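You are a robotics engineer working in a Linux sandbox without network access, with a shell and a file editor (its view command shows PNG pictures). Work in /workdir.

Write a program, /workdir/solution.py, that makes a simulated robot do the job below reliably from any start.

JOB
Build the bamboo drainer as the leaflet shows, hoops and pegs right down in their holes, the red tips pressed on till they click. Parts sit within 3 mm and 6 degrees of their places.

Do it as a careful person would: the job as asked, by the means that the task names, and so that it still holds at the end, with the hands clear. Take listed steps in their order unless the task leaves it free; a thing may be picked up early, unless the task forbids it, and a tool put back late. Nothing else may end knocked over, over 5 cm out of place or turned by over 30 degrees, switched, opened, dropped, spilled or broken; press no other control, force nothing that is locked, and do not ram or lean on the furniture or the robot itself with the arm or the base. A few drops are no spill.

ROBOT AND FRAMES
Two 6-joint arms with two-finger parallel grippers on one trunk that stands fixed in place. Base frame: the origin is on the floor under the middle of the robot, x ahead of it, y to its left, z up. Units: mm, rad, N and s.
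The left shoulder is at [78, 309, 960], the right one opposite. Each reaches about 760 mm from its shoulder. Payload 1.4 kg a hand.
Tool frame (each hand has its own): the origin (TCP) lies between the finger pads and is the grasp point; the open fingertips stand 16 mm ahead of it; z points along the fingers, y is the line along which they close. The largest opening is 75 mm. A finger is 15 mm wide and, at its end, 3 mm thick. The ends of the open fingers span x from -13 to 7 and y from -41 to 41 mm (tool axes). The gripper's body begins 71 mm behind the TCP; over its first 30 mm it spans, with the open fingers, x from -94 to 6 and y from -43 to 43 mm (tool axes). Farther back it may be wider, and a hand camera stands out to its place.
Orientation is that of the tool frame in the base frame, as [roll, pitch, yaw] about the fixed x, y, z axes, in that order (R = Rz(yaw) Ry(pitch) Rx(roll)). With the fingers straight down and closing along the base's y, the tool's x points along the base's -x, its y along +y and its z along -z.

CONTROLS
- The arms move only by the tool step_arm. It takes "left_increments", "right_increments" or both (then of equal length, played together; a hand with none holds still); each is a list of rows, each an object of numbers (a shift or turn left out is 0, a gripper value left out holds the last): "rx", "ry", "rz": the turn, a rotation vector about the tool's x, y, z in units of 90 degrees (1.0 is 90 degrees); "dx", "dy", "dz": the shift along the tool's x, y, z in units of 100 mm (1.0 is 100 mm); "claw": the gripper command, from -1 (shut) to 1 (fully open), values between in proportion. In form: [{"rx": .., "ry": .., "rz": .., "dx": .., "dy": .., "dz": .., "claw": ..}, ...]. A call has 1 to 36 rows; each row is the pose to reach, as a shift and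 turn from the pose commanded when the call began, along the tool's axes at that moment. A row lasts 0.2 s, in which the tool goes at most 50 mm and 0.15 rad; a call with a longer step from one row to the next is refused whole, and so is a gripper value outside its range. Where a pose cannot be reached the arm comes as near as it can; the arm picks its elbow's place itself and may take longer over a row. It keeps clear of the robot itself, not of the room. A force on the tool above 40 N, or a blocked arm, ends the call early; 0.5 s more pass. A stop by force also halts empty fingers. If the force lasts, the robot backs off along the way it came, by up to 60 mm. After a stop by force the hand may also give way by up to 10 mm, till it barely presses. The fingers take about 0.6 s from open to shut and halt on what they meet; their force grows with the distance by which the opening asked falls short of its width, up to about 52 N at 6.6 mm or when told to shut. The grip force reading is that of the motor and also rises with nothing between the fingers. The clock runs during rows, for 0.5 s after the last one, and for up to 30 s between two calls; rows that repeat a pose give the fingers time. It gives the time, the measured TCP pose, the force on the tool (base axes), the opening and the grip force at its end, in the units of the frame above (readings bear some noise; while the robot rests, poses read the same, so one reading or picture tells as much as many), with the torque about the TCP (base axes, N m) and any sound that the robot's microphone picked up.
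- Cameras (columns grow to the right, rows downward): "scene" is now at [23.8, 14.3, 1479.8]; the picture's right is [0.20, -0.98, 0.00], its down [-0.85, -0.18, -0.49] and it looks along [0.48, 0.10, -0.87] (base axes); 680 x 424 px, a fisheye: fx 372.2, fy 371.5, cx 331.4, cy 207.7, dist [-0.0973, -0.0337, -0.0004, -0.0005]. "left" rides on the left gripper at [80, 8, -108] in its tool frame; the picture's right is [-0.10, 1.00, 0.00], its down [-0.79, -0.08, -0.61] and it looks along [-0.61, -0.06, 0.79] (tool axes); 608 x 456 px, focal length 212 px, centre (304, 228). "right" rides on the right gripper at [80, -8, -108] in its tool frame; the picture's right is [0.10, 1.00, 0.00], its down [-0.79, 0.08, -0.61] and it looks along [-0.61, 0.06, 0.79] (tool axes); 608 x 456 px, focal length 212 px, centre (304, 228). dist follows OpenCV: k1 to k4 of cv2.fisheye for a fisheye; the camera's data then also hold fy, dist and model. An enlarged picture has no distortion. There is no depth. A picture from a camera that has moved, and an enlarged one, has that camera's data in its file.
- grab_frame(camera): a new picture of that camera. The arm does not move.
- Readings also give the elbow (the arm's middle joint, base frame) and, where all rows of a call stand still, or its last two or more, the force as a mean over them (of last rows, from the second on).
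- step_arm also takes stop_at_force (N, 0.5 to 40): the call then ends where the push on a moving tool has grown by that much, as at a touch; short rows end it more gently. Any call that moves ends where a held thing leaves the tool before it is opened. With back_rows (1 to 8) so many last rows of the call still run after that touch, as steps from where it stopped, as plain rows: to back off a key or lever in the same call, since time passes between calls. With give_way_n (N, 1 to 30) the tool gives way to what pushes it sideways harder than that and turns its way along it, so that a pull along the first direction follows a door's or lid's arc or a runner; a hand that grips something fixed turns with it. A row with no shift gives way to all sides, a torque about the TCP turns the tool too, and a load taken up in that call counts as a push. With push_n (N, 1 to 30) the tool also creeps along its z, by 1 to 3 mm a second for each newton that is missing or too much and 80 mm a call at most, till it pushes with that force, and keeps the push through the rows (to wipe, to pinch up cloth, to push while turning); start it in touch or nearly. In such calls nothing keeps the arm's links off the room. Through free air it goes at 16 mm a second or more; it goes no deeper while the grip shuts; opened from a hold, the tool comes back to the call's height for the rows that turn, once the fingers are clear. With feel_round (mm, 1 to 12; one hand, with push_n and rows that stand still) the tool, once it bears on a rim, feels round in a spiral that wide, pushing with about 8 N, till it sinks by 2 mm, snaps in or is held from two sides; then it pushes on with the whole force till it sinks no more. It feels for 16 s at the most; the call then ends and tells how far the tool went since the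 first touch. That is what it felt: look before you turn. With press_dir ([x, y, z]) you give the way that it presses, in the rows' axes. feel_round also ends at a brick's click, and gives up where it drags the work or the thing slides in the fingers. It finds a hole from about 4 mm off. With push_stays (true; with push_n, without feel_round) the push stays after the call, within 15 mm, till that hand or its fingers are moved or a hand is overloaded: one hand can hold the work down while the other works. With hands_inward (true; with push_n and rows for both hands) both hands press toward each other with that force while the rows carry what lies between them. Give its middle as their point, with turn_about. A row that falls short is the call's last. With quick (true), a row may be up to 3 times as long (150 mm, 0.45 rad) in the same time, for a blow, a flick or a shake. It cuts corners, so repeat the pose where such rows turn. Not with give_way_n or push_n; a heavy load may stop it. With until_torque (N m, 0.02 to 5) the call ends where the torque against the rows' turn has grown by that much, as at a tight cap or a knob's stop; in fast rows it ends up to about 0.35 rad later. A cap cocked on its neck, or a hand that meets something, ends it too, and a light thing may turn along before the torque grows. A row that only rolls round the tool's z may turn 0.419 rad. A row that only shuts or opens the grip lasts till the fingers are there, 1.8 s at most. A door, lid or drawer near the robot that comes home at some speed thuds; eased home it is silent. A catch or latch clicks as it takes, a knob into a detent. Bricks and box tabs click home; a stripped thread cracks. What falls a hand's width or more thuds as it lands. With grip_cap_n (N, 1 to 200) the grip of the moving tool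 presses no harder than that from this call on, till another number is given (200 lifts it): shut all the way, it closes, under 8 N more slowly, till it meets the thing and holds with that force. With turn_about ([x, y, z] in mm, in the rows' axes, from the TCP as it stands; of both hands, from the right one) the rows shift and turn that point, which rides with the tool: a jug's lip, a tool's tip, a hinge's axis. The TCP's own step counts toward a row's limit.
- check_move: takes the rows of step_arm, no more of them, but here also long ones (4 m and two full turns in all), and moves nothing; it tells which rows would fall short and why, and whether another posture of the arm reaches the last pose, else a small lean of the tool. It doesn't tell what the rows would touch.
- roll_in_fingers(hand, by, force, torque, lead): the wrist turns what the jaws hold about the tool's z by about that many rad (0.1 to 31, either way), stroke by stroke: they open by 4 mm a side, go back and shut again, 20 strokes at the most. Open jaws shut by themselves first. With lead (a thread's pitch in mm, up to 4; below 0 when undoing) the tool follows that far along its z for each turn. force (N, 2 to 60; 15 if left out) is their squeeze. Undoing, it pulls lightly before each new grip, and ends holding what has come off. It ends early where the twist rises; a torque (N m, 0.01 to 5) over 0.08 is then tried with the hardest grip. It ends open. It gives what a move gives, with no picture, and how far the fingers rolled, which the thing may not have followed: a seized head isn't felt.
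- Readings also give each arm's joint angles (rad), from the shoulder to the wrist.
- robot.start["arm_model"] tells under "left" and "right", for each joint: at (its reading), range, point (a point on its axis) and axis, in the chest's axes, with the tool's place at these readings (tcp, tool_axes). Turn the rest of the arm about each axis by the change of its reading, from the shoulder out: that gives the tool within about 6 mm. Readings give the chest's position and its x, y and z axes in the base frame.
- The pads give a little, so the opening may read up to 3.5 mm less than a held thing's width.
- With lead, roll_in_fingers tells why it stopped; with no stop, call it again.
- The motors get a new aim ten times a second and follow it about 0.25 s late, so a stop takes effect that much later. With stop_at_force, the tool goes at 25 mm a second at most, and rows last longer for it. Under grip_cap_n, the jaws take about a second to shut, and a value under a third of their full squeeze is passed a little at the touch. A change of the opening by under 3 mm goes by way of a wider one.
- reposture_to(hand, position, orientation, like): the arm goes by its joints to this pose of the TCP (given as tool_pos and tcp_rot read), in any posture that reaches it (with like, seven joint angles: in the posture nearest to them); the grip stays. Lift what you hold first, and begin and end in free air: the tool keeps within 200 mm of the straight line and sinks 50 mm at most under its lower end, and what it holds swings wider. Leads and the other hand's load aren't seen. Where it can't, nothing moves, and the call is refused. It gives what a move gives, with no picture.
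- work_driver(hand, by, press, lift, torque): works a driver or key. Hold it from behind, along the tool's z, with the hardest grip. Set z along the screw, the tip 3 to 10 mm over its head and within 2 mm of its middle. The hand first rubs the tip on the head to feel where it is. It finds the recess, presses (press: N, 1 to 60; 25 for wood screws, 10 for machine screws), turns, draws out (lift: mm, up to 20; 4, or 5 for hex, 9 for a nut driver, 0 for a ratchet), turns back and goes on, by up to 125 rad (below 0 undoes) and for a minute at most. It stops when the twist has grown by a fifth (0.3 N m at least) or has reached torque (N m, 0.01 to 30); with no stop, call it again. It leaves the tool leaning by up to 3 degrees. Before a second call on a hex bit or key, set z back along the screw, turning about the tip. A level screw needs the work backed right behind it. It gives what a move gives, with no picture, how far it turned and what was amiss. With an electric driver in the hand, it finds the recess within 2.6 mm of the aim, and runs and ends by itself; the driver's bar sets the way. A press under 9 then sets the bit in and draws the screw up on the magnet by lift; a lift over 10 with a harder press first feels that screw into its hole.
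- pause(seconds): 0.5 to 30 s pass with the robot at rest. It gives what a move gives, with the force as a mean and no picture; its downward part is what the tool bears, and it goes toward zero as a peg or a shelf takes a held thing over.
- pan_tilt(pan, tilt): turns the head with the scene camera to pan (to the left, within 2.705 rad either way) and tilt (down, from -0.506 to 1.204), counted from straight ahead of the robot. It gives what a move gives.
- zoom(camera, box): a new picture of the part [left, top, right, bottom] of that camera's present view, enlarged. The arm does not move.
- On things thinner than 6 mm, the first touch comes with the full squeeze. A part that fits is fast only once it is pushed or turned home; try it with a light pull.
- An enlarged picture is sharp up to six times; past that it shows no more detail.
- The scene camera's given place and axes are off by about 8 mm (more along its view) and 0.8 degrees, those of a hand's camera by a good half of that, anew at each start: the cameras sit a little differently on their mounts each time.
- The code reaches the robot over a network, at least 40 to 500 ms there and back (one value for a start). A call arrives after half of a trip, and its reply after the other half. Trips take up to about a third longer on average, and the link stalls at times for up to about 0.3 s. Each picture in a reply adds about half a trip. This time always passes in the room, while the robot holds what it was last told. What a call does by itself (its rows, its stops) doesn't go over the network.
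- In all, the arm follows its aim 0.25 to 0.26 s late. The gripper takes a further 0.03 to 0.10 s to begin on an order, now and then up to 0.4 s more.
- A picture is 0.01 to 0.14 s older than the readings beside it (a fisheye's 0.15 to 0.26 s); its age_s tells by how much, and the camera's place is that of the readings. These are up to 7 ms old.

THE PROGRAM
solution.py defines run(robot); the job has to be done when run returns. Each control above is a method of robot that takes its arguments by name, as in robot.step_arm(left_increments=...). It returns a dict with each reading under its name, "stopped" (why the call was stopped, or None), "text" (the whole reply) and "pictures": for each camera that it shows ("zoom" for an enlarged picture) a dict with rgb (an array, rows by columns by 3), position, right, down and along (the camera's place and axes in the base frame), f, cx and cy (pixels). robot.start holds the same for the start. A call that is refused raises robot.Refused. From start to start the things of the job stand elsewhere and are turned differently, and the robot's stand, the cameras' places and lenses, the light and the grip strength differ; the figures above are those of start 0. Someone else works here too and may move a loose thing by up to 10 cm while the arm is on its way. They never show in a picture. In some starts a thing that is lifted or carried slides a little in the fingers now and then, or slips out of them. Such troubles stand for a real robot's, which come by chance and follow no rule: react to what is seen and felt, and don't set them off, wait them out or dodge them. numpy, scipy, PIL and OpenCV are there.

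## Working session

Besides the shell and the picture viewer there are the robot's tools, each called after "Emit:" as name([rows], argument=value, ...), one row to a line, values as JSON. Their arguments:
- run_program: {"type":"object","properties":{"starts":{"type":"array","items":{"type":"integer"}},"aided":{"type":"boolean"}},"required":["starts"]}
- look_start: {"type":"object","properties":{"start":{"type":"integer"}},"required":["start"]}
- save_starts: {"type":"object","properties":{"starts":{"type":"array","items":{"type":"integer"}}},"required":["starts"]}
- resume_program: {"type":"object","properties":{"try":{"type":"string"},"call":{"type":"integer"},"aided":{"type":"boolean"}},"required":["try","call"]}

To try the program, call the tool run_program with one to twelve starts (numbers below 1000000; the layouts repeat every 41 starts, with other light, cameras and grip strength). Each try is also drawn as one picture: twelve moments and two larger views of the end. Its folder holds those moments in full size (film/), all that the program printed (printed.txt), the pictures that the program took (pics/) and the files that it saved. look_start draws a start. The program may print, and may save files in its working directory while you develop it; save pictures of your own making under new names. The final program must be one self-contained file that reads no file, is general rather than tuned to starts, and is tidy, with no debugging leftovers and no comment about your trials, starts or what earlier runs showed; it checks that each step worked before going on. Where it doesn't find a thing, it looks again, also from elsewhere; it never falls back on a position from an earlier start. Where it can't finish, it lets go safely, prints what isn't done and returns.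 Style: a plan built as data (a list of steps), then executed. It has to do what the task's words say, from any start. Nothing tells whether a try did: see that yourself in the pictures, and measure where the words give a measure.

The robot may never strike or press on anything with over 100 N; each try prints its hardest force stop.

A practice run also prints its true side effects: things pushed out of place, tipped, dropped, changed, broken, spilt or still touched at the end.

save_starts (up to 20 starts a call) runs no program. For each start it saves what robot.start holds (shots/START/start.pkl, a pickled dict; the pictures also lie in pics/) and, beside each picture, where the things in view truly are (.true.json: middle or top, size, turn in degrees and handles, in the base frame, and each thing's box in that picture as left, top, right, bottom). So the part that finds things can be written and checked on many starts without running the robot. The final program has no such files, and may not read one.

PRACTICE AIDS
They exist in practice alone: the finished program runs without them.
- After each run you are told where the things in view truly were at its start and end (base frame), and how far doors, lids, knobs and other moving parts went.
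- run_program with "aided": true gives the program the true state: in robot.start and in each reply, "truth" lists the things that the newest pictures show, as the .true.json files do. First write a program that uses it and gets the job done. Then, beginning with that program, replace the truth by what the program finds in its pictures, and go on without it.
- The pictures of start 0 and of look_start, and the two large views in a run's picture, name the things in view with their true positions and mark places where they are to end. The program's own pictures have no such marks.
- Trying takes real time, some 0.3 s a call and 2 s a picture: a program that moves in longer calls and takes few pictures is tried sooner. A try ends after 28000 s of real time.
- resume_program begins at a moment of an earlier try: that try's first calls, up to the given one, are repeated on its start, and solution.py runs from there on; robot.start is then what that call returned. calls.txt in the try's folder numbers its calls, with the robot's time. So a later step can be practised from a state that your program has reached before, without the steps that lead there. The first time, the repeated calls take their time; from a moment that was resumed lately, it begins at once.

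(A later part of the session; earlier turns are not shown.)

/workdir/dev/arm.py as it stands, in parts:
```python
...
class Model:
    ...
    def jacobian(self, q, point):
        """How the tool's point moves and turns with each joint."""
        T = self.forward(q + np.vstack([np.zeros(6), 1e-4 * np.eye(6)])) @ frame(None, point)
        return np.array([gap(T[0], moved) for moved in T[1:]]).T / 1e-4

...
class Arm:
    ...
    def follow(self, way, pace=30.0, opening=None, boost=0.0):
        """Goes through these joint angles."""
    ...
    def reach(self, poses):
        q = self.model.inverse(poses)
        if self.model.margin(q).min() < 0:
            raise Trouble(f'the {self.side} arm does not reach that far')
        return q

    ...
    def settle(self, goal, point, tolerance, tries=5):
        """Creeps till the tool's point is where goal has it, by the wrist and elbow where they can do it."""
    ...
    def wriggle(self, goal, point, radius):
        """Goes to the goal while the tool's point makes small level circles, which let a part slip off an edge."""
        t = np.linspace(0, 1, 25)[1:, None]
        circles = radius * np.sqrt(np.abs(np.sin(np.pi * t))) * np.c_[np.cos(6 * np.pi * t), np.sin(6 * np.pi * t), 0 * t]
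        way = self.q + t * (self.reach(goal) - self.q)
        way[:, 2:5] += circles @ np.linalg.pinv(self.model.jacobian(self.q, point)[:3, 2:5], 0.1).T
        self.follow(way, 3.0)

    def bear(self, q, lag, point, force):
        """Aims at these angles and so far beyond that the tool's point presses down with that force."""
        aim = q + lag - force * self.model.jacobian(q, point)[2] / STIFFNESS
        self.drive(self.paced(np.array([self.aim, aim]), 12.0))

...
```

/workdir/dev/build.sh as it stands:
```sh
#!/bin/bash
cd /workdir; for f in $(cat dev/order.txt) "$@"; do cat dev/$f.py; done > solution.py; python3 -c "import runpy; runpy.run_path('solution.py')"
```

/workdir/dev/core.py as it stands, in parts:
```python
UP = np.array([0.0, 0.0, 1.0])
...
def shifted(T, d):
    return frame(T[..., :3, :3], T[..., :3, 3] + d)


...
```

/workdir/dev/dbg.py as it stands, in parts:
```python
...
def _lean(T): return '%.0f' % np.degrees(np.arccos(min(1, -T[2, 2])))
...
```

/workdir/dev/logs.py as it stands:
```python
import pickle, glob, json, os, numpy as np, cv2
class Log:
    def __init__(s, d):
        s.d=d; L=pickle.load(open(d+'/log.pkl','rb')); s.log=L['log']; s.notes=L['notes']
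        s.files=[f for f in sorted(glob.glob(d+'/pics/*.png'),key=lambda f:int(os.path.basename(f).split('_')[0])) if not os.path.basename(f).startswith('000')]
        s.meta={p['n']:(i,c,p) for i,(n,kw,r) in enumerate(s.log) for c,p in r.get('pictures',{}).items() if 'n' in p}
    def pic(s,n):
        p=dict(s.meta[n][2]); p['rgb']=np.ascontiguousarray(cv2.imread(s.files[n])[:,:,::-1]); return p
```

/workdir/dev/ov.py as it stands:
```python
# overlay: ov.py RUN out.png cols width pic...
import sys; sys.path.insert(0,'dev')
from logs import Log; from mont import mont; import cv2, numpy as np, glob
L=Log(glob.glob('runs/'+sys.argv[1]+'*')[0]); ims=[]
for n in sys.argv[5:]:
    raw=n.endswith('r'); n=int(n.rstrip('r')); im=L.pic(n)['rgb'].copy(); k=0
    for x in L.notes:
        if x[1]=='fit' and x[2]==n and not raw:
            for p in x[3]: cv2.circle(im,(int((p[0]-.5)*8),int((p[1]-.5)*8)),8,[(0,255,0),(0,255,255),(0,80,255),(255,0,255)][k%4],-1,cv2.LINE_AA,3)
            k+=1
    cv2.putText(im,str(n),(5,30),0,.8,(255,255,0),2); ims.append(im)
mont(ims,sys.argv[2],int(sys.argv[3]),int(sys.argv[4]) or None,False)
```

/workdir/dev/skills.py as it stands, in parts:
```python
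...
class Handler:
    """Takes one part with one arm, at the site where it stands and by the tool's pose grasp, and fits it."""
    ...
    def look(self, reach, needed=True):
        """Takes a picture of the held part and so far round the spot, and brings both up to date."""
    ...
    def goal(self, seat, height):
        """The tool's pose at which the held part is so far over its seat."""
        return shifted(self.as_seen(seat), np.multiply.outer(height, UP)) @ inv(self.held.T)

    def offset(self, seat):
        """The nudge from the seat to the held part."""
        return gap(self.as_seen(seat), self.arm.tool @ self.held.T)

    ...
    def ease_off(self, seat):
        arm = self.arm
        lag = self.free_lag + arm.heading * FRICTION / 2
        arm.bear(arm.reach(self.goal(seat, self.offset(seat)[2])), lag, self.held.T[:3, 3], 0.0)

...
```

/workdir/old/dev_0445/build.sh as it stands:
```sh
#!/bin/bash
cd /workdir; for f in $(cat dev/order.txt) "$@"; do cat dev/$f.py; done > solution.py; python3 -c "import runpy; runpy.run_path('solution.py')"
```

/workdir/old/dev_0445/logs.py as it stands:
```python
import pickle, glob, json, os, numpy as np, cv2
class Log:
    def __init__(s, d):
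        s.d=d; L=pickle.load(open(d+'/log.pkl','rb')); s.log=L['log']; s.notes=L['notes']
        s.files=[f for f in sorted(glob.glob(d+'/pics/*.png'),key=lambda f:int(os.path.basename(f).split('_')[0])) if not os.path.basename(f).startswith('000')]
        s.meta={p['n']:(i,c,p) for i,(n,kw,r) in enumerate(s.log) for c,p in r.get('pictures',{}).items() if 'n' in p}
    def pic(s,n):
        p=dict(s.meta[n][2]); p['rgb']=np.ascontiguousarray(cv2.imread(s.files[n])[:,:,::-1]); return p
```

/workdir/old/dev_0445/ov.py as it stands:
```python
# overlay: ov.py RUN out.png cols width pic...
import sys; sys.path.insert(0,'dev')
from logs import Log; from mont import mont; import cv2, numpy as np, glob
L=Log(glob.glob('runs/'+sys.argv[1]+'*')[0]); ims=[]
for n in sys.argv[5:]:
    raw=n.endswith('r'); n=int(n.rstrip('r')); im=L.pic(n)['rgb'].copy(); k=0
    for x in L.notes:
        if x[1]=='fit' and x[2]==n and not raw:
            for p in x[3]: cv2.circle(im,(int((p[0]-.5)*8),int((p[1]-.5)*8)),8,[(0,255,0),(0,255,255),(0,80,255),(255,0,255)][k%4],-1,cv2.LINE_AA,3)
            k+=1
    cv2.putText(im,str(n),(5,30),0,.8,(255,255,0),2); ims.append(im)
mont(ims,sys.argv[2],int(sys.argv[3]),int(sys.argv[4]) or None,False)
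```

```bash
cd /workdir && python3 dev/ov.py 023_start18 /tmp/b.png 4 375 218 219 220 140r; python3 dev/ov.py 023_start10 /tmp/c.png 4 375 97 104 104r 109; python3 -c "
import cv2,numpy as np
cv2.imwrite('/tmp/a.png',np.vstack([cv2.imread('/tmp/b.png'),cv2.imread('/tmp/c.png')]))"; python3 - <<'E'
import sys; sys.path.insert(0,'dev')
from logs import Log
L=Log('runs/023_start10'); last=None
for i,(n,kw,r) in enumerate(L.log):
    c=[(t['centre'],t['tilt']) for t in r.get('truth',[]) if 'cutlery' in t['name']]
    if c and c!=last and 268<i<345: print(i,r.get('left_opening'),r.get('left_tool_pos'),c); last=c
E
```

```text
269 75.1 [552.0, 430.7, 917.7] [([557.0, 435.0, 805.0], 0)]
271 75.1 [549.1, 428.4, 871.1] [([501.0, 419.0, 805.0], 0)]
289 56.9 [501.3, 422.7, 870.5] [([499.0, 417.0, 813.0], 0)]
290 56.9 [500.6, 422.6, 989.4] [([499.0, 417.0, 932.0], 1)]
292 56.9 [237.6, 481.8, 1150.0] [([243.0, 476.0, 1090.0], 8)]
295 None None [([243.0, 476.0, 1089.0], 8)]
296 56.9 [470.6, -60.0, 989.4] [([476.0, -51.0, 930.0], 4)]
299 56.9 [239.5, 485.5, 1144.1] [([244.0, 479.0, 1084.0], 7)]
300 56.9 [496.8, 424.2, 985.3] [([494.0, 420.0, 929.0], 0)]
301 56.9 [508.9, 425.4, 861.2] [([507.0, 421.0, 805.0], 0)]
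302 57.0 [510.7, 425.8, 860.7] [([508.0, 421.0, 805.0], 1)]
303 57.0 [510.5, 426.1, 859.7] [([509.0, 421.0, 805.0], 1)]
304 57.0 [510.4, 425.8, 858.4] [([509.0, 421.0, 805.0], 0)]
307 57.0 [511.0, 429.1, 851.6] [([510.0, 421.0, 805.0], 0)]
308 75.0 [461.7, 415.5, 782.8] [([509.0, 422.0, 805.0], 0)]
325 57.2 [510.4, 426.6, 842.2] [([510.0, 420.0, 805.0], 0)]
326 57.2 [507.6, 426.0, 870.9] [([506.0, 419.0, 832.0], 1)]
327 57.2 [510.1, 424.9, 992.8] [([509.0, 420.0, 955.0], 0)]
329 57.2 [474.7, -57.5, 994.1] [([479.0, -48.0, 954.0], 4)]
331 57.2 [475.8, -68.4, 899.8] [([478.0, -56.0, 859.0], 2)]
333 57.2 [477.0, -68.2, 884.1] [([480.0, -57.0, 844.0], 0)]
335 57.2 [477.7, -68.3, 874.8] [([481.0, -58.0, 835.0], 0)]
336 57.2 [478.5, -67.4, 869.4] [([481.0, -57.0, 829.0], 1)]
337 57.2 [476.8, -66.6, 866.9] [([480.0, -56.0, 827.0], 1)]
338 57.2 [478.1, -66.8, 869.2] [([481.0, -56.0, 830.0], 1)]
340 57.2 [478.4, -68.0, 869.5] [([482.0, -57.0, 830.0], 1)]
341 57.2 [477.8, -67.3, 864.2] [([481.0, -56.0, 825.0], 1)]
342 57.2 [479.2, -66.5, 858.1] [([482.0, -57.0, 818.0], 1)]
343 57.2 [478.6, -66.4, 855.9] [([481.0, -56.0, 816.0], 1)]
344 57.2 [478.4, -66.4, 854.5] [([481.0, -56.0, 814.0], 1)]
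```

View /tmp/a.png

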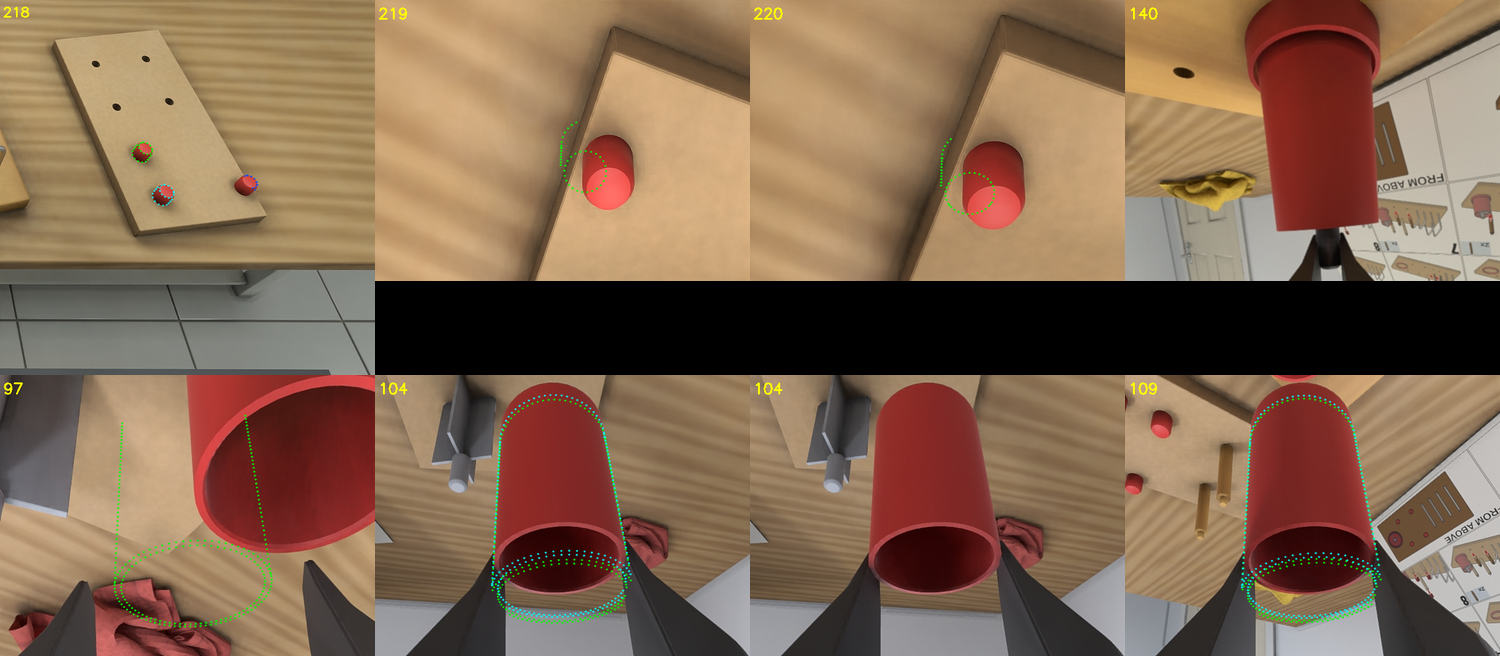

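```bash
cd /workdir && cat > dev/exp_spiral.py <<'E'

def _spiral(arm, goal, point, radius, turns, first):
    t = np.linspace(0, 1, 12 * turns + 1)[1:, None]
    circles = radius * np.minimum(t / 0.85, (1 - t) / 0.15) * np.c_[np.cos(2 * np.pi * turns * t), np.sin(2 * np.pi * turns * t), 0 * t]
    way = arm.q + np.minimum(first * t / 0.1, first + (1 - first) * t) * (arm.reach(goal) - arm.q)
    way[:, 2:5] += circles @ np.linalg.pinv(arm.model.jacobian(arm.q, point)[:3, 2:5], 0.1).T
    arm.follow(way, 3.0)
_STR = [None, (3, 5, .7, 7), (6, 6, .7, 7), (9, 7, .7, 7), (6, 6, .8, 4)]
_enter0 = Handler.enter
_rng = np.random.default_rng(1)
def _exp(self, seat, aside):
    arm, kind = self.arm, self.kind
    _H[:] = self, seat
    if not getattr(self, 'done', False):
        self.done = True
        tol = np.array([0.8, 0.8, 2.0, 0.015, 0.015, 0.01 if len(kind.feet) > 1 else 0.04]); res = [[] for _ in _STR]
        for k in range(6):
            ang = _rng.uniform(0, 6.28); r = 0.0 if k < 2 else 2.2
            for i, s in enumerate(_STR):
                arm.settle(self.goal(seat, kind.travel + HOVER), self.held.T[:3, 3], tol)
                if i % 2 == 0: self.look(30.0, needed=False)
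                st = shifted(seat, [r * np.cos(ang), r * np.sin(ang), 0])
                arm.settle(self.goal(st, kind.travel + 3.0), self.held.T[:3, 3], tol, 4)
                self.free_lag = arm.aim - arm.q - arm.heading * FRICTION
                if s is None: arm.wriggle(self.goal(st, kind.travel - FIRST_DIP), self.held.T[:3, 3], 1.0)
                else: _spiral(arm, self.goal(st, kind.travel - s[3]), self.held.T[:3, 3], *s[:3])
                z0 = self.offset(seat)[2] - kind.travel
                for f in (0, 2):
                    arm.bear(arm.reach(self.goal(st, kind.travel - 11)), self.free_lag + arm.heading * FRICTION, self.held.T[:3, 3], f)
                z = self.offset(seat)[2] - kind.travel
                res[i].append(('IN' if z < -7.5 else 'no') + '%.0f/%.0f' % (-z0, -z))
                self.ease_off(st)
                rise = np.linspace(0, kind.travel + HOVER + 3 - self.offset(seat)[2], 6)[1:]
                arm.go(shifted(arm.tool, np.outer(rise, UP)), 6.0)
        open('exp.txt', 'a').write('%s L%s\n' % (kind.name, _lean(arm.tool)) + ''.join('  %s %s\n' % (s, ' '.join(x)) for s, x in zip(_STR, res)))
    return _enter0(self, seat, aside)
Handler.enter = _exp
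_mp = make_plan
def make_plan(base, arms):
    p = _mp(base, arms); return [p[0], p[6], p[8]]
def print(*a): pass
E
dev/build.sh rec dbg exp_spiral
```

```text
(no output)
```

Emit:
run_program(starts=[10,12,15,1])

```text
start 10: the program ran to its end; ended at 3040 s after 1522 calls; force stops 0; side effects: none; picture: runs/025_start10/film.png
truly, at the start (base frame, mm): drainer base middle [483.0, 67.0, 758.0], turned -91.0 degrees; tall plate hoop middle [458.0, 393.0, 801.0], turned -81.0 degrees; tall plate hoop middle [471.0, 306.0, 801.0], turned -81.0 degrees; low plate hoop middle [451.0, 437.0, 783.0], turned -81.0 degrees; low plate hoop middle [465.0, 350.0, 783.0], turned -81.0 degrees; cutlery cup middle [557.0, 435.0, 805.0], turned -162.0 degrees; long cup peg middle [569.0, -182.0, 810.0], turned -82.0 degrees; long cup peg middle [579.0, -251.0, 810.0], turned -82.0 degrees; short cup peg middle [505.0, -192.0, 790.0], turned -82.0 degrees; short cup peg middle [515.0, -261.0, 790.0], turned -82.0 degrees; peg tip middle [440.0, -201.0, 770.0], turned 98.0 degrees; peg tip middle [446.0, -301.0, 770.0], turned -30.0 degrees; peg tip middle [402.0, -207.0, 770.0], turned 63.0 degrees; peg tip middle [410.0, -309.0, 770.0], turned 104.0 degrees; hoop packing middle [521.0, 381.0, 750.0], turned -81.0 degrees; peg packing middle [490.0, -229.0, 750.0], turned -82.0 degrees
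truly, at the end (base frame, mm): drainer base middle [483.0, 67.0, 758.0], turned -91.0 degrees; tall plate hoop middle [467.0, 361.0, 763.0], turned 127.0 degrees; tall plate hoop middle [486.0, 173.0, 805.0], turned -91.0 degrees; low plate hoop middle [451.0, 436.0, 783.0], turned -81.0 degrees; low plate hoop middle [465.0, 349.0, 783.0], turned -81.0 degrees; cutlery cup middle [557.0, 434.0, 805.0], turned -162.0 degrees; cup divider middle [571.0, 361.0, 815.0], turned 111.0 degrees; long cup peg middle [567.0, -182.0, 810.0], turned -82.0 degrees; long cup peg middle [536.0, 61.0, 814.0], turned -40.0 degrees; short cup peg middle [503.0, -192.0, 790.0], turned -82.0 degrees; short cup peg middle [436.0, 63.0, 794.0], turned 169.0 degrees; peg tip middle [438.0, -201.0, 770.0], turned 98.0 degrees; peg tip middle [444.0, -301.0, 770.0], turned -31.0 degrees; peg tip middle [400.0, -207.0, 770.0], turned 63.0 degrees; peg tip middle [407.0, -309.0, 770.0], turned 103.0 degrees

start 12: the program ran to its end; ended at 3225 s after 1565 calls; force stops 0; side effects: none; picture: runs/025_start12/film.png
truly, at the start (base frame, mm): drainer base middle [529.0, -75.0, 758.0], turned 99.0 degrees; tall plate hoop middle [421.0, 264.0, 801.0], turned -87.0 degrees; tall plate hoop middle [426.0, 176.0, 801.0], turned -87.0 degrees; low plate hoop middle [419.0, 308.0, 783.0], turned -87.0 degrees; low plate hoop middle [424.0, 220.0, 783.0], turned -87.0 degrees; cutlery cup middle [522.0, 305.0, 805.0], turned 53.0 degrees; cup divider middle [560.0, 204.0, 815.0], turned -87.0 degrees; long cup peg middle [571.0, -370.0, 810.0], turned -95.0 degrees; long cup peg middle [565.0, -440.0, 810.0], turned -95.0 degrees; short cup peg middle [506.0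, -364.0, 790.0], turned -95.0 degrees; short cup peg middle [500.0, -434.0, 790.0], turned -95.0 degrees; peg tip middle [441.0, -358.0, 770.0], turned 85.0 degrees; peg tip middle [438.0, -442.0, 770.0], turned 66.0 degrees; peg tip middle [390.0, -353.0, 770.0], turned 85.0 degrees; peg tip middle [383.0, -423.0, 770.0], turned 85.0 degrees; peg packing middle [483.0, -397.0, 750.0], turned -95.0 degrees
truly, at the end (base frame, mm): drainer base middle [529.0, -75.0, 758.0], turned 99.0 degrees; tall plate hoop middle [551.0, -209.0, 805.0], turned -81.0 degrees; tall plate hoop middle [426.0, 176.0, 801.0], turned -87.0 degrees; low plate hoop middle [419.0, 308.0, 783.0], turned -87.0 degrees; low plate hoop middle [424.0, 220.0, 783.0], turned -87.0 degrees; cutlery cup middle [522.0, 305.0, 805.0], turned 53.0 degrees; cup divider middle [559.0, 204.0, 815.0], turned -87.0 degrees; long cup peg middle [466.0, -12.0, 814.0], turned -51.0 degrees; long cup peg middle [561.0, -441.0, 810.0], turned -95.0 degrees; short cup peg middle [503.0, -365.0, 790.0], turned -96.0 degrees; short cup peg middle [565.0, 4.0, 794.0], turned -44.0 degrees; peg tip middle [438.0, -358.0, 770.0], turned 85.0 degrees; peg tip middle [434.0, -442.0, 770.0], turned 66.0 degrees; peg tip middle [387.0, -354.0, 770.0], turned 85.0 degrees; peg tip middle [380.0, -423.0, 770.0], turned 85.0 degrees

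start 15: the program ran to its end; ended at 3392 s after 1466 calls; force stops 0; side effects: none; picture: runs/025_start15/film.png
truly, at the start (base frame, mm): drainer base middle [449.0, -113.0, 758.0], turned 86.0 degrees; tall plate hoop middle [445.0, 223.0, 801.0], turned -95.0 degrees; tall plate hoop middle [437.0, 136.0, 801.0], turned -95.0 degrees; low plate hoop middle [450.0, 267.0, 783.0], turned -95.0 degrees; low plate hoop middle [441.0, 180.0, 783.0], turned -95.0 degrees; cutlery cup middle [582.0, 234.0, 805.0], turned -95.0 degrees; cup divider middle [575.0, 123.0, 815.0], turned 50.0 degrees; long cup peg middle [570.0, -365.0, 810.0], turned -84.0 degrees; long cup peg middle [577.0, -434.0, 810.0], turned -84.0 degrees; short cup peg middle [505.0, -371.0, 790.0], turned -84.0 degrees; short cup peg middle [512.0, -441.0, 790.0], turned -84.0 degrees; peg tip middle [425.0, -353.0, 770.0], turned 113.0 degrees; peg tip middle [447.0, -447.0, 770.0], turned 96.0 degrees; peg tip middle [389.0, -382.0, 770.0], turned 96.0 degrees; peg tip middle [396.0, -452.0, 770.0], turned 96.0 degrees; peg packing middle [489.0, -408.0, 750.0], turned -84.0 degrees
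truly, at the end (base frame, mm): drainer base middle [449.0, -113.0, 758.0], turned 86.0 degrees; tall plate hoop middle [445.0, 223.0, 801.0], turned -95.0 degrees; tall plate hoop middle [439.0, -250.0, 805.0], turned -94.0 degrees; low plate hoop middle [450.0, 267.0, 783.0], turned -95.0 degrees; low plate hoop middle [441.0, 180.0, 783.0], turned -95.0 degrees; cutlery cup middle [582.0, 234.0, 805.0], turned -95.0 degrees; cup divider middle [575.0, 123.0, 815.0], turned 50.0 degrees; long cup peg middle [403.0, -37.0, 814.0], turned -43.0 degrees; long cup peg middle [577.0, -434.0, 810.0], turned -84.0 degrees; short cup peg middle [503.0, -45.0, 794.0], turned -41.0 degrees; short cup peg middle [512.0, -441.0, 790.0], turned -84.0 degrees; peg tip middle [425.0, -353.0, 770.0], turned 113.0 degrees; peg tip middle [448.0, -447.0, 770.0], turned 96.0 degrees; peg tip middle [389.0, -382.0, 770.0], turned 96.0 degrees; peg tip middle [396.0, -452.0, 770.0], turned 96.0 degrees

start 1: the program ran to its end; ended at 3190 s after 1431 calls; force stops 0; side effects: none; picture: runs/025_start1/film.png
truly, at the start (base frame, mm): drainer base middle [487.0, -4.0, 758.0], turned 42.0 degrees; tall plate hoop middle [435.0, 306.0, 801.0], turned -87.0 degrees; tall plate hoop middle [440.0, 218.0, 801.0], turned -87.0 degrees; low plate hoop middle [433.0, 350.0, 783.0], turned -87.0 degrees; low plate hoop middle [437.0, 262.0, 783.0], turned -87.0 degrees; cutlery cup middle [596.0, 329.0, 805.0], turned 62.0 degrees; cup divider middle [573.0, 246.0, 815.0], turned -87.0 degrees; long cup peg middle [569.0, -325.0, 810.0], turned -101.0 degrees; long cup peg middle [555.0, -394.0, 810.0], turned -101.0 degrees; short cup peg middle [492.0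, -382.0, 790.0], turned -101.0 degrees; peg tip middle [428.0, -389.0, 770.0], turned -98.0 degrees; peg tip middle [426.0, -291.0, 770.0], turned 16.0 degrees; peg tip middle [377.0, -360.0, 770.0], turned 79.0 degrees; peg packing middle [479.0, -344.0, 750.0], turned -101.0 degrees; hoop packing middle [496.0, 287.0, 750.0], turned -87.0 degrees
truly, at the end (base frame, mm): drainer base middle [487.0, -4.0, 758.0], turned 42.0 degrees; tall plate hoop middle [382.0, -97.0, 805.0], turned -138.0 degrees; tall plate hoop middle [440.0, 218.0, 801.0], turned -87.0 degrees; low plate hoop middle [433.0, 350.0, 783.0], turned -87.0 degrees; low plate hoop middle [437.0, 262.0, 783.0], turned -87.0 degrees; cutlery cup middle [596.0, 329.0, 805.0], turned 62.0 degrees; cup divider middle [573.0, 246.0, 815.0], turned -87.0 degrees; long cup peg middle [568.0, -325.0, 810.0], turned -101.0 degrees; long cup peg middle [506.0, 82.0, 814.0], turned -59.0 degrees; short cup peg middle [504.0, -313.0, 790.0], turned -101.0 degrees; short cup peg middle [573.0, 8.0, 794.0], turned -83.0 degrees; peg tip middle [468.0, -284.0, 770.0], turned 114.0 degrees; peg tip middle [427.0, -389.0, 770.0], turned -98.0 degrees; peg tip middle [425.0, -291.0, 770.0], turned 16.0 degrees; peg tip middle [376.0, -359.0, 770.0], turned 79.0 degrees
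```

```bash
cd /workdir; for f in runs/025_start*/exp.txt; do echo == $f; cat $f; done; cat dev/exp_spiral.py; wc -l dev/*.py
```

```text
== runs/025_start1/exp.txt
tall hoop L25
  None IN7/20 IN4/11 no2/2 no1/2 no2/2 IN2/12
  (3, 5, 0.7, 7) no1/2 no2/3 IN12/16 IN16/20 IN11/16 IN6/9
  (6, 6, 0.7, 7) IN15/20 IN12/17 IN10/13 no2/3 IN7/12 no2/3
  (9, 7, 0.7, 7) no0/4 IN11/15 IN11/12 IN9/13 IN10/12 IN8/11
  (6, 6, 0.8, 4) IN14/19 no-3/1 no1/2 IN5/13 no3/3 IN6/12
long peg L39
  None IN8/15 IN2/13 IN3/9 no1/2 no1/1 IN0/10
  (3, 5, 0.7, 7) no0/1 IN2/10 IN4/10 no0/2 no1/2 IN3/10
  (6, 6, 0.7, 7) IN8/11 IN8/13 IN6/10 no1/2 IN6/12 IN3/8
  (9, 7, 0.7, 7) IN10/13 IN8/13 IN6/10 no1/2 no1/2 IN8/11
  (6, 6, 0.8, 4) IN5/12 IN7/13 IN2/11 IN7/12 IN0/8 no1/2
short peg L38
  None no1/4 no2/7 no1/2 no0/1 IN2/15 no1/2
  (3, 5, 0.7, 7) no4/7 IN7/12 no1/2 IN6/11 no0/1 no1/1
  (6, 6, 0.7, 7) IN7/11 IN8/12 no1/1 IN10/13 no1/2 IN4/10
  (9, 7, 0.7, 7) no2/4 IN8/10 no0/2 IN5/9 no0/1 no-0/1
  (6, 6, 0.8, 4) IN7/14 no0/2 no2/3 no1/2 no0/1 no-0/1
== runs/025_start10/exp.txt
tall hoop L17
  None IN5/13 IN7/15 no2/3 no1/2 no2/2 no2/2
  (3, 5, 0.7, 7) IN8/12 IN7/12 IN8/12 no2/3 IN8/12 no2/3
  (6, 6, 0.7, 7) IN10/14 IN9/13 IN9/15 no1/2 IN8/11 IN9/14
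  (9, 7, 0.7, 7) IN11/13 no2/3 no2/3 IN11/14 IN8/11 no2/3
  (6, 6, 0.8, 4) IN3/8 IN5/11 no2/6 no2/7 no1/2 IN6/13
long peg L43
  None no-0/0 no2/3 no2/3 IN4/10 no-1/1 IN2/12
  (3, 5, 0.7, 7) no-1/1 IN5/12 no1/2 IN2/8 IN7/12 no1/2
  (6, 6, 0.7, 7) IN9/14 no1/1 no1/2 no1/2 no1/2 no3/4
  (9, 7, 0.7, 7) no0/1 IN6/11 no1/2 no1/2 no2/7 no1/2
  (6, 6, 0.8, 4) no0/1 no0/2 IN3/13 no1/2 no1/2 no1/2
short peg L14
  None no3/3 no3/4 no2/4 no3/4 no4/4 no-2/-2
  (3, 5, 0.7, 7) no2/3 no3/4 no3/3 no3/4 no3/3 no-3/-2
  (6, 6, 0.7, 7) no3/3 no3/4 IN11/16 no3/4 no2/4 no-3/-2
  (9, 7, 0.7, 7) no3/4 IN8/14 IN10/14 no3/4 no3/4 no-2/-2
  (6, 6, 0.8, 4) no2/4 IN9/15 IN10/13 no3/4 IN6/8 IN7/13
== runs/025_start12/exp.txt
tall hoop L59
  None no2/3 IN1/9 no1/6 no1/2 IN0/12 no1/4
  (3, 5, 0.7, 7) IN2/9 no-1/3 no2/5 no-1/2 no2/4 IN9/15
  (6, 6, 0.7, 7) no1/3 no1/4 no0/2 no1/3 IN7/15 IN15/19
  (9, 7, 0.7, 7) no1/6 no2/5 no-1/1 no2/4 no-3/3 IN5/11
  (6, 6, 0.8, 4) no1/3 IN-2/9 no-1/3 no2/4 IN4/16 IN9/16
long peg L22
  None IN4/13 IN3/12 no1/2 no1/2 no1/1 IN3/11
  (3, 5, 0.7, 7) no1/2 no1/2 IN7/13 no1/2 no1/1 no1/2
  (6, 6, 0.7, 7) IN9/17 IN7/12 IN8/11 no1/2 no1/2 IN11/15
  (9, 7, 0.7, 7) no1/2 no1/2 IN11/12 no1/2 IN6/11 IN9/14
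  (6, 6, 0.8, 4) IN5/14 IN5/12 IN3/9 no1/2 no0/1 IN3/13
short peg L39
  None no-3/0 no1/2 no1/2 no0/1 no0/1 IN3/12
  (3, 5, 0.7, 7) no-0/1 no0/1 no1/1 IN9/13 no0/0 IN10/12
  (6, 6, 0.7, 7) no1/2 no0/1 no0/1 IN7/11 no0/1 IN7/12
  (9, 7, 0.7, 7) IN9/12 IN12/15 IN13/16 IN10/11 no0/1 IN13/17
  (6, 6, 0.8, 4) IN8/15 IN6/13 no0/1 no0/1 no-0/1 no0/2
== runs/025_start15/exp.txt
tall hoop L59
  None IN3/14 no1/2 no-3/3 no0/1 no1/2 IN1/14
  (3, 5, 0.7, 7) no-1/2 no1/2 no1/3 no0/2 IN4/13 IN2/11
  (6, 6, 0.7, 7) IN4/10 IN3/8 IN9/11 no2/3 IN-0/10 IN9/12
  (9, 7, 0.7, 7) no2/3 no2/4 no2/4 no-0/2 IN10/16 no-0/1
  (6, 6, 0.8, 4) IN6/14 no-1/2 no-0/2 no2/4 no-1/5 no-1/6
long peg L21
  None IN8/14 IN6/13 no1/2 no1/2 no1/2 IN6/12
  (3, 5, 0.7, 7) IN8/15 IN6/11 IN6/12 IN10/14 no1/1 IN7/11
  (6, 6, 0.7, 7) IN10/14 IN9/14 IN5/9 IN10/15 IN6/10 IN7/11
  (9, 7, 0.7, 7) IN8/11 IN9/13 IN7/11 no1/2 IN10/14 IN8/11
  (6, 6, 0.8, 4) IN3/10 IN5/11 IN7/13 no1/2 IN5/15 IN5/13
short peg L20
  None IN5/13 IN5/13 no1/2 IN6/13 IN6/15 IN3/13
  (3, 5, 0.7, 7) IN8/13 IN5/10 no1/1 IN6/11 no1/1 IN8/13
  (6, 6, 0.7, 7) no1/2 no1/2 no1/2 IN11/13 no1/2 IN9/12
  (9, 7, 0.7, 7) IN11/15 no1/2 no1/2 IN13/15 no2/2 IN11/13
  (6, 6, 0.8, 4) IN5/13 no1/1 no1/2 IN8/16 IN7/13 IN5/14

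def _spiral(arm, goal, point, radius, turns, first):
    t = np.linspace(0, 1, 12 * turns + 1)[1:, None]
    circles = radius * np.minimum(t / 0.85, (1 - t) / 0.15) * np.c_[np.cos(2 * np.pi * turns * t), np.sin(2 * np.pi * turns * t), 0 * t]
    way = arm.q + np.minimum(first * t / 0.1, first + (1 - first) * t) * (arm.reach(goal) - arm.q)
    way[:, 2:5] += circles @ np.linalg.pinv(arm.model.jacobian(arm.q, point)[:3, 2:5], 0.1).T
    arm.follow(way, 3.0)
_STR = [None, (3, 5, .7, 7), (6, 6, .7, 7), (9, 7, .7, 7), (6, 6, .8, 4)]
_enter0 = Handler.enter
_rng = np.random.default_rng(1)
def _exp(self, seat, aside):
    arm, kind = self.arm, self.kind
    _H[:] = self, seat
    if not getattr(self, 'done', False):
        self.done = True
        tol = np.array([0.8, 0.8, 2.0, 0.015, 0.015, 0.01 if len(kind.feet) > 1 else 0.04]); res = [[] for _ in _STR]
        for k in range(6):
            ang = _rng.uniform(0, 6.28); r = 0.0 if k < 2 else 2.2
            for i, s in enumerate(_STR):
                arm.settle(self.goal(seat, kind.travel + HOVER), self.held.T[:3, 3], tol)
                if i % 2 == 0: self.look(30.0, needed=False)
                st = shifted(seat, [r * np.cos(ang), r * np.sin(ang), 0])
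                arm.settle(self.goal(st, kind.travel + 3.0), self.held.T[:3, 3], tol, 4)
                self.free_lag = arm.aim - arm.q - arm.heading * FRICTION
                if s is None: arm.wriggle(self.goal(st, kind.travel - FIRST_DIP), self.held.T[:3, 3], 1.0)
                else: _spiral(arm, self.goal(st, kind.travel - s[3]), self.held.T[:3, 3], *s[:3])
                z0 = self.offset(seat)[2] - kind.travel
                for f in (0, 2):
                    arm.bear(arm.reach(self.goal(st, kind.travel - 11)), self.free_lag + arm.heading * FRICTION, self.held.T[:3, 3], f)
                z = self.offset(seat)[2] - kind.travel
                res[i].append(('IN' if z < -7.5 else 'no') + '%.0f/%.0f' % (-z0, -z))
                self.ease_off(st)
                rise = np.linspace(0, kind.travel + HOVER + 3 - self.offset(seat)[2], 6)[1:]
                arm.go(shifted(arm.tool, np.outer(rise, UP)), 6.0)
        open('exp.txt', 'a').write('%s L%s\n' % (kind.name, _lean(arm.tool)) + ''.join('  %s %s\n' % (s, ' '.join(x)) for s, x in zip(_STR, res)))
    return _enter0(self, seat, aside)
Handler.enter = _exp
_mp = make_plan
def make_plan(base, arms):
    p = _mp(base, arms); return [p[0], p[6], p[8]]
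def print(*a): pass
   201 dev/arm.py
    40 dev/bundle.py
    17 dev/bundle2.py
    21 dev/bundle3.py
    72 dev/cal1.py
    14 dev/cal10.py
    14 dev/cal2.py
    21 dev/cal3.py
    30 dev/cal4.py
    11 dev/cal5.py
    11 dev/cal6.py
    18 dev/cal7.py
    15 dev/cal8.py
    32 dev/cal9.py
    67 dev/calib.py
   135 dev/core.py
    74 dev/dbg.py
    23 dev/dry.py
     2 dev/ed.py
    10 dev/err.py
    40 dev/exp_cal.py
    47 dev/exp_close.py
    28 dev/exp_feel.py
    30 dev/exp_grip.py
     9 dev/exp_micro.py
    23 dev/exp_rep.py
    41 dev/exp_spiral.py
    12 dev/exp_survey.py
    27 dev/fake.py
    30 dev/feas.py
     9 dev/fing.py
    22 dev/geo1.py
    64 dev/geo2.py
    32 dev/geo3.py
    20 dev/geo4.py
    18 dev/geo5.py
    11 dev/geo6.py
    18 dev/geo7.py
    20 dev/gripgrid.py
    22 dev/hand.py
     9 dev/head.py
    96 dev/job.py
    22 dev/kin0.py
     5 dev/lib.py
     8 dev/logs.py
     6 dev/micro.py
    12 dev/micro2.py
    30 dev/mini.py
    19 dev/mont.py
    12 dev/ov.py
   100 dev/parts.py
   126 dev/planner.py
    32 dev/play.py
     9 dev/plot.py
    22 dev/rad.py
    30 dev/rec.py
   292 dev/skills.py
   187 dev/solids.py
    28 dev/stiff.py
    17 dev/stiff2.py
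    14 dev/sum.py
   274 dev/survey.py
    14 dev/sv.py
     8 dev/t1.py
     4 dev/t2.py
    16 dev/t5.py
    12 dev/t6.py
     7 dev/tiles.py
    11 dev/v1.py
    16 dev/v2.py
    15 dev/v3.py
    14 dev/v4.py
   160 dev/vision.py
  2978 total
```

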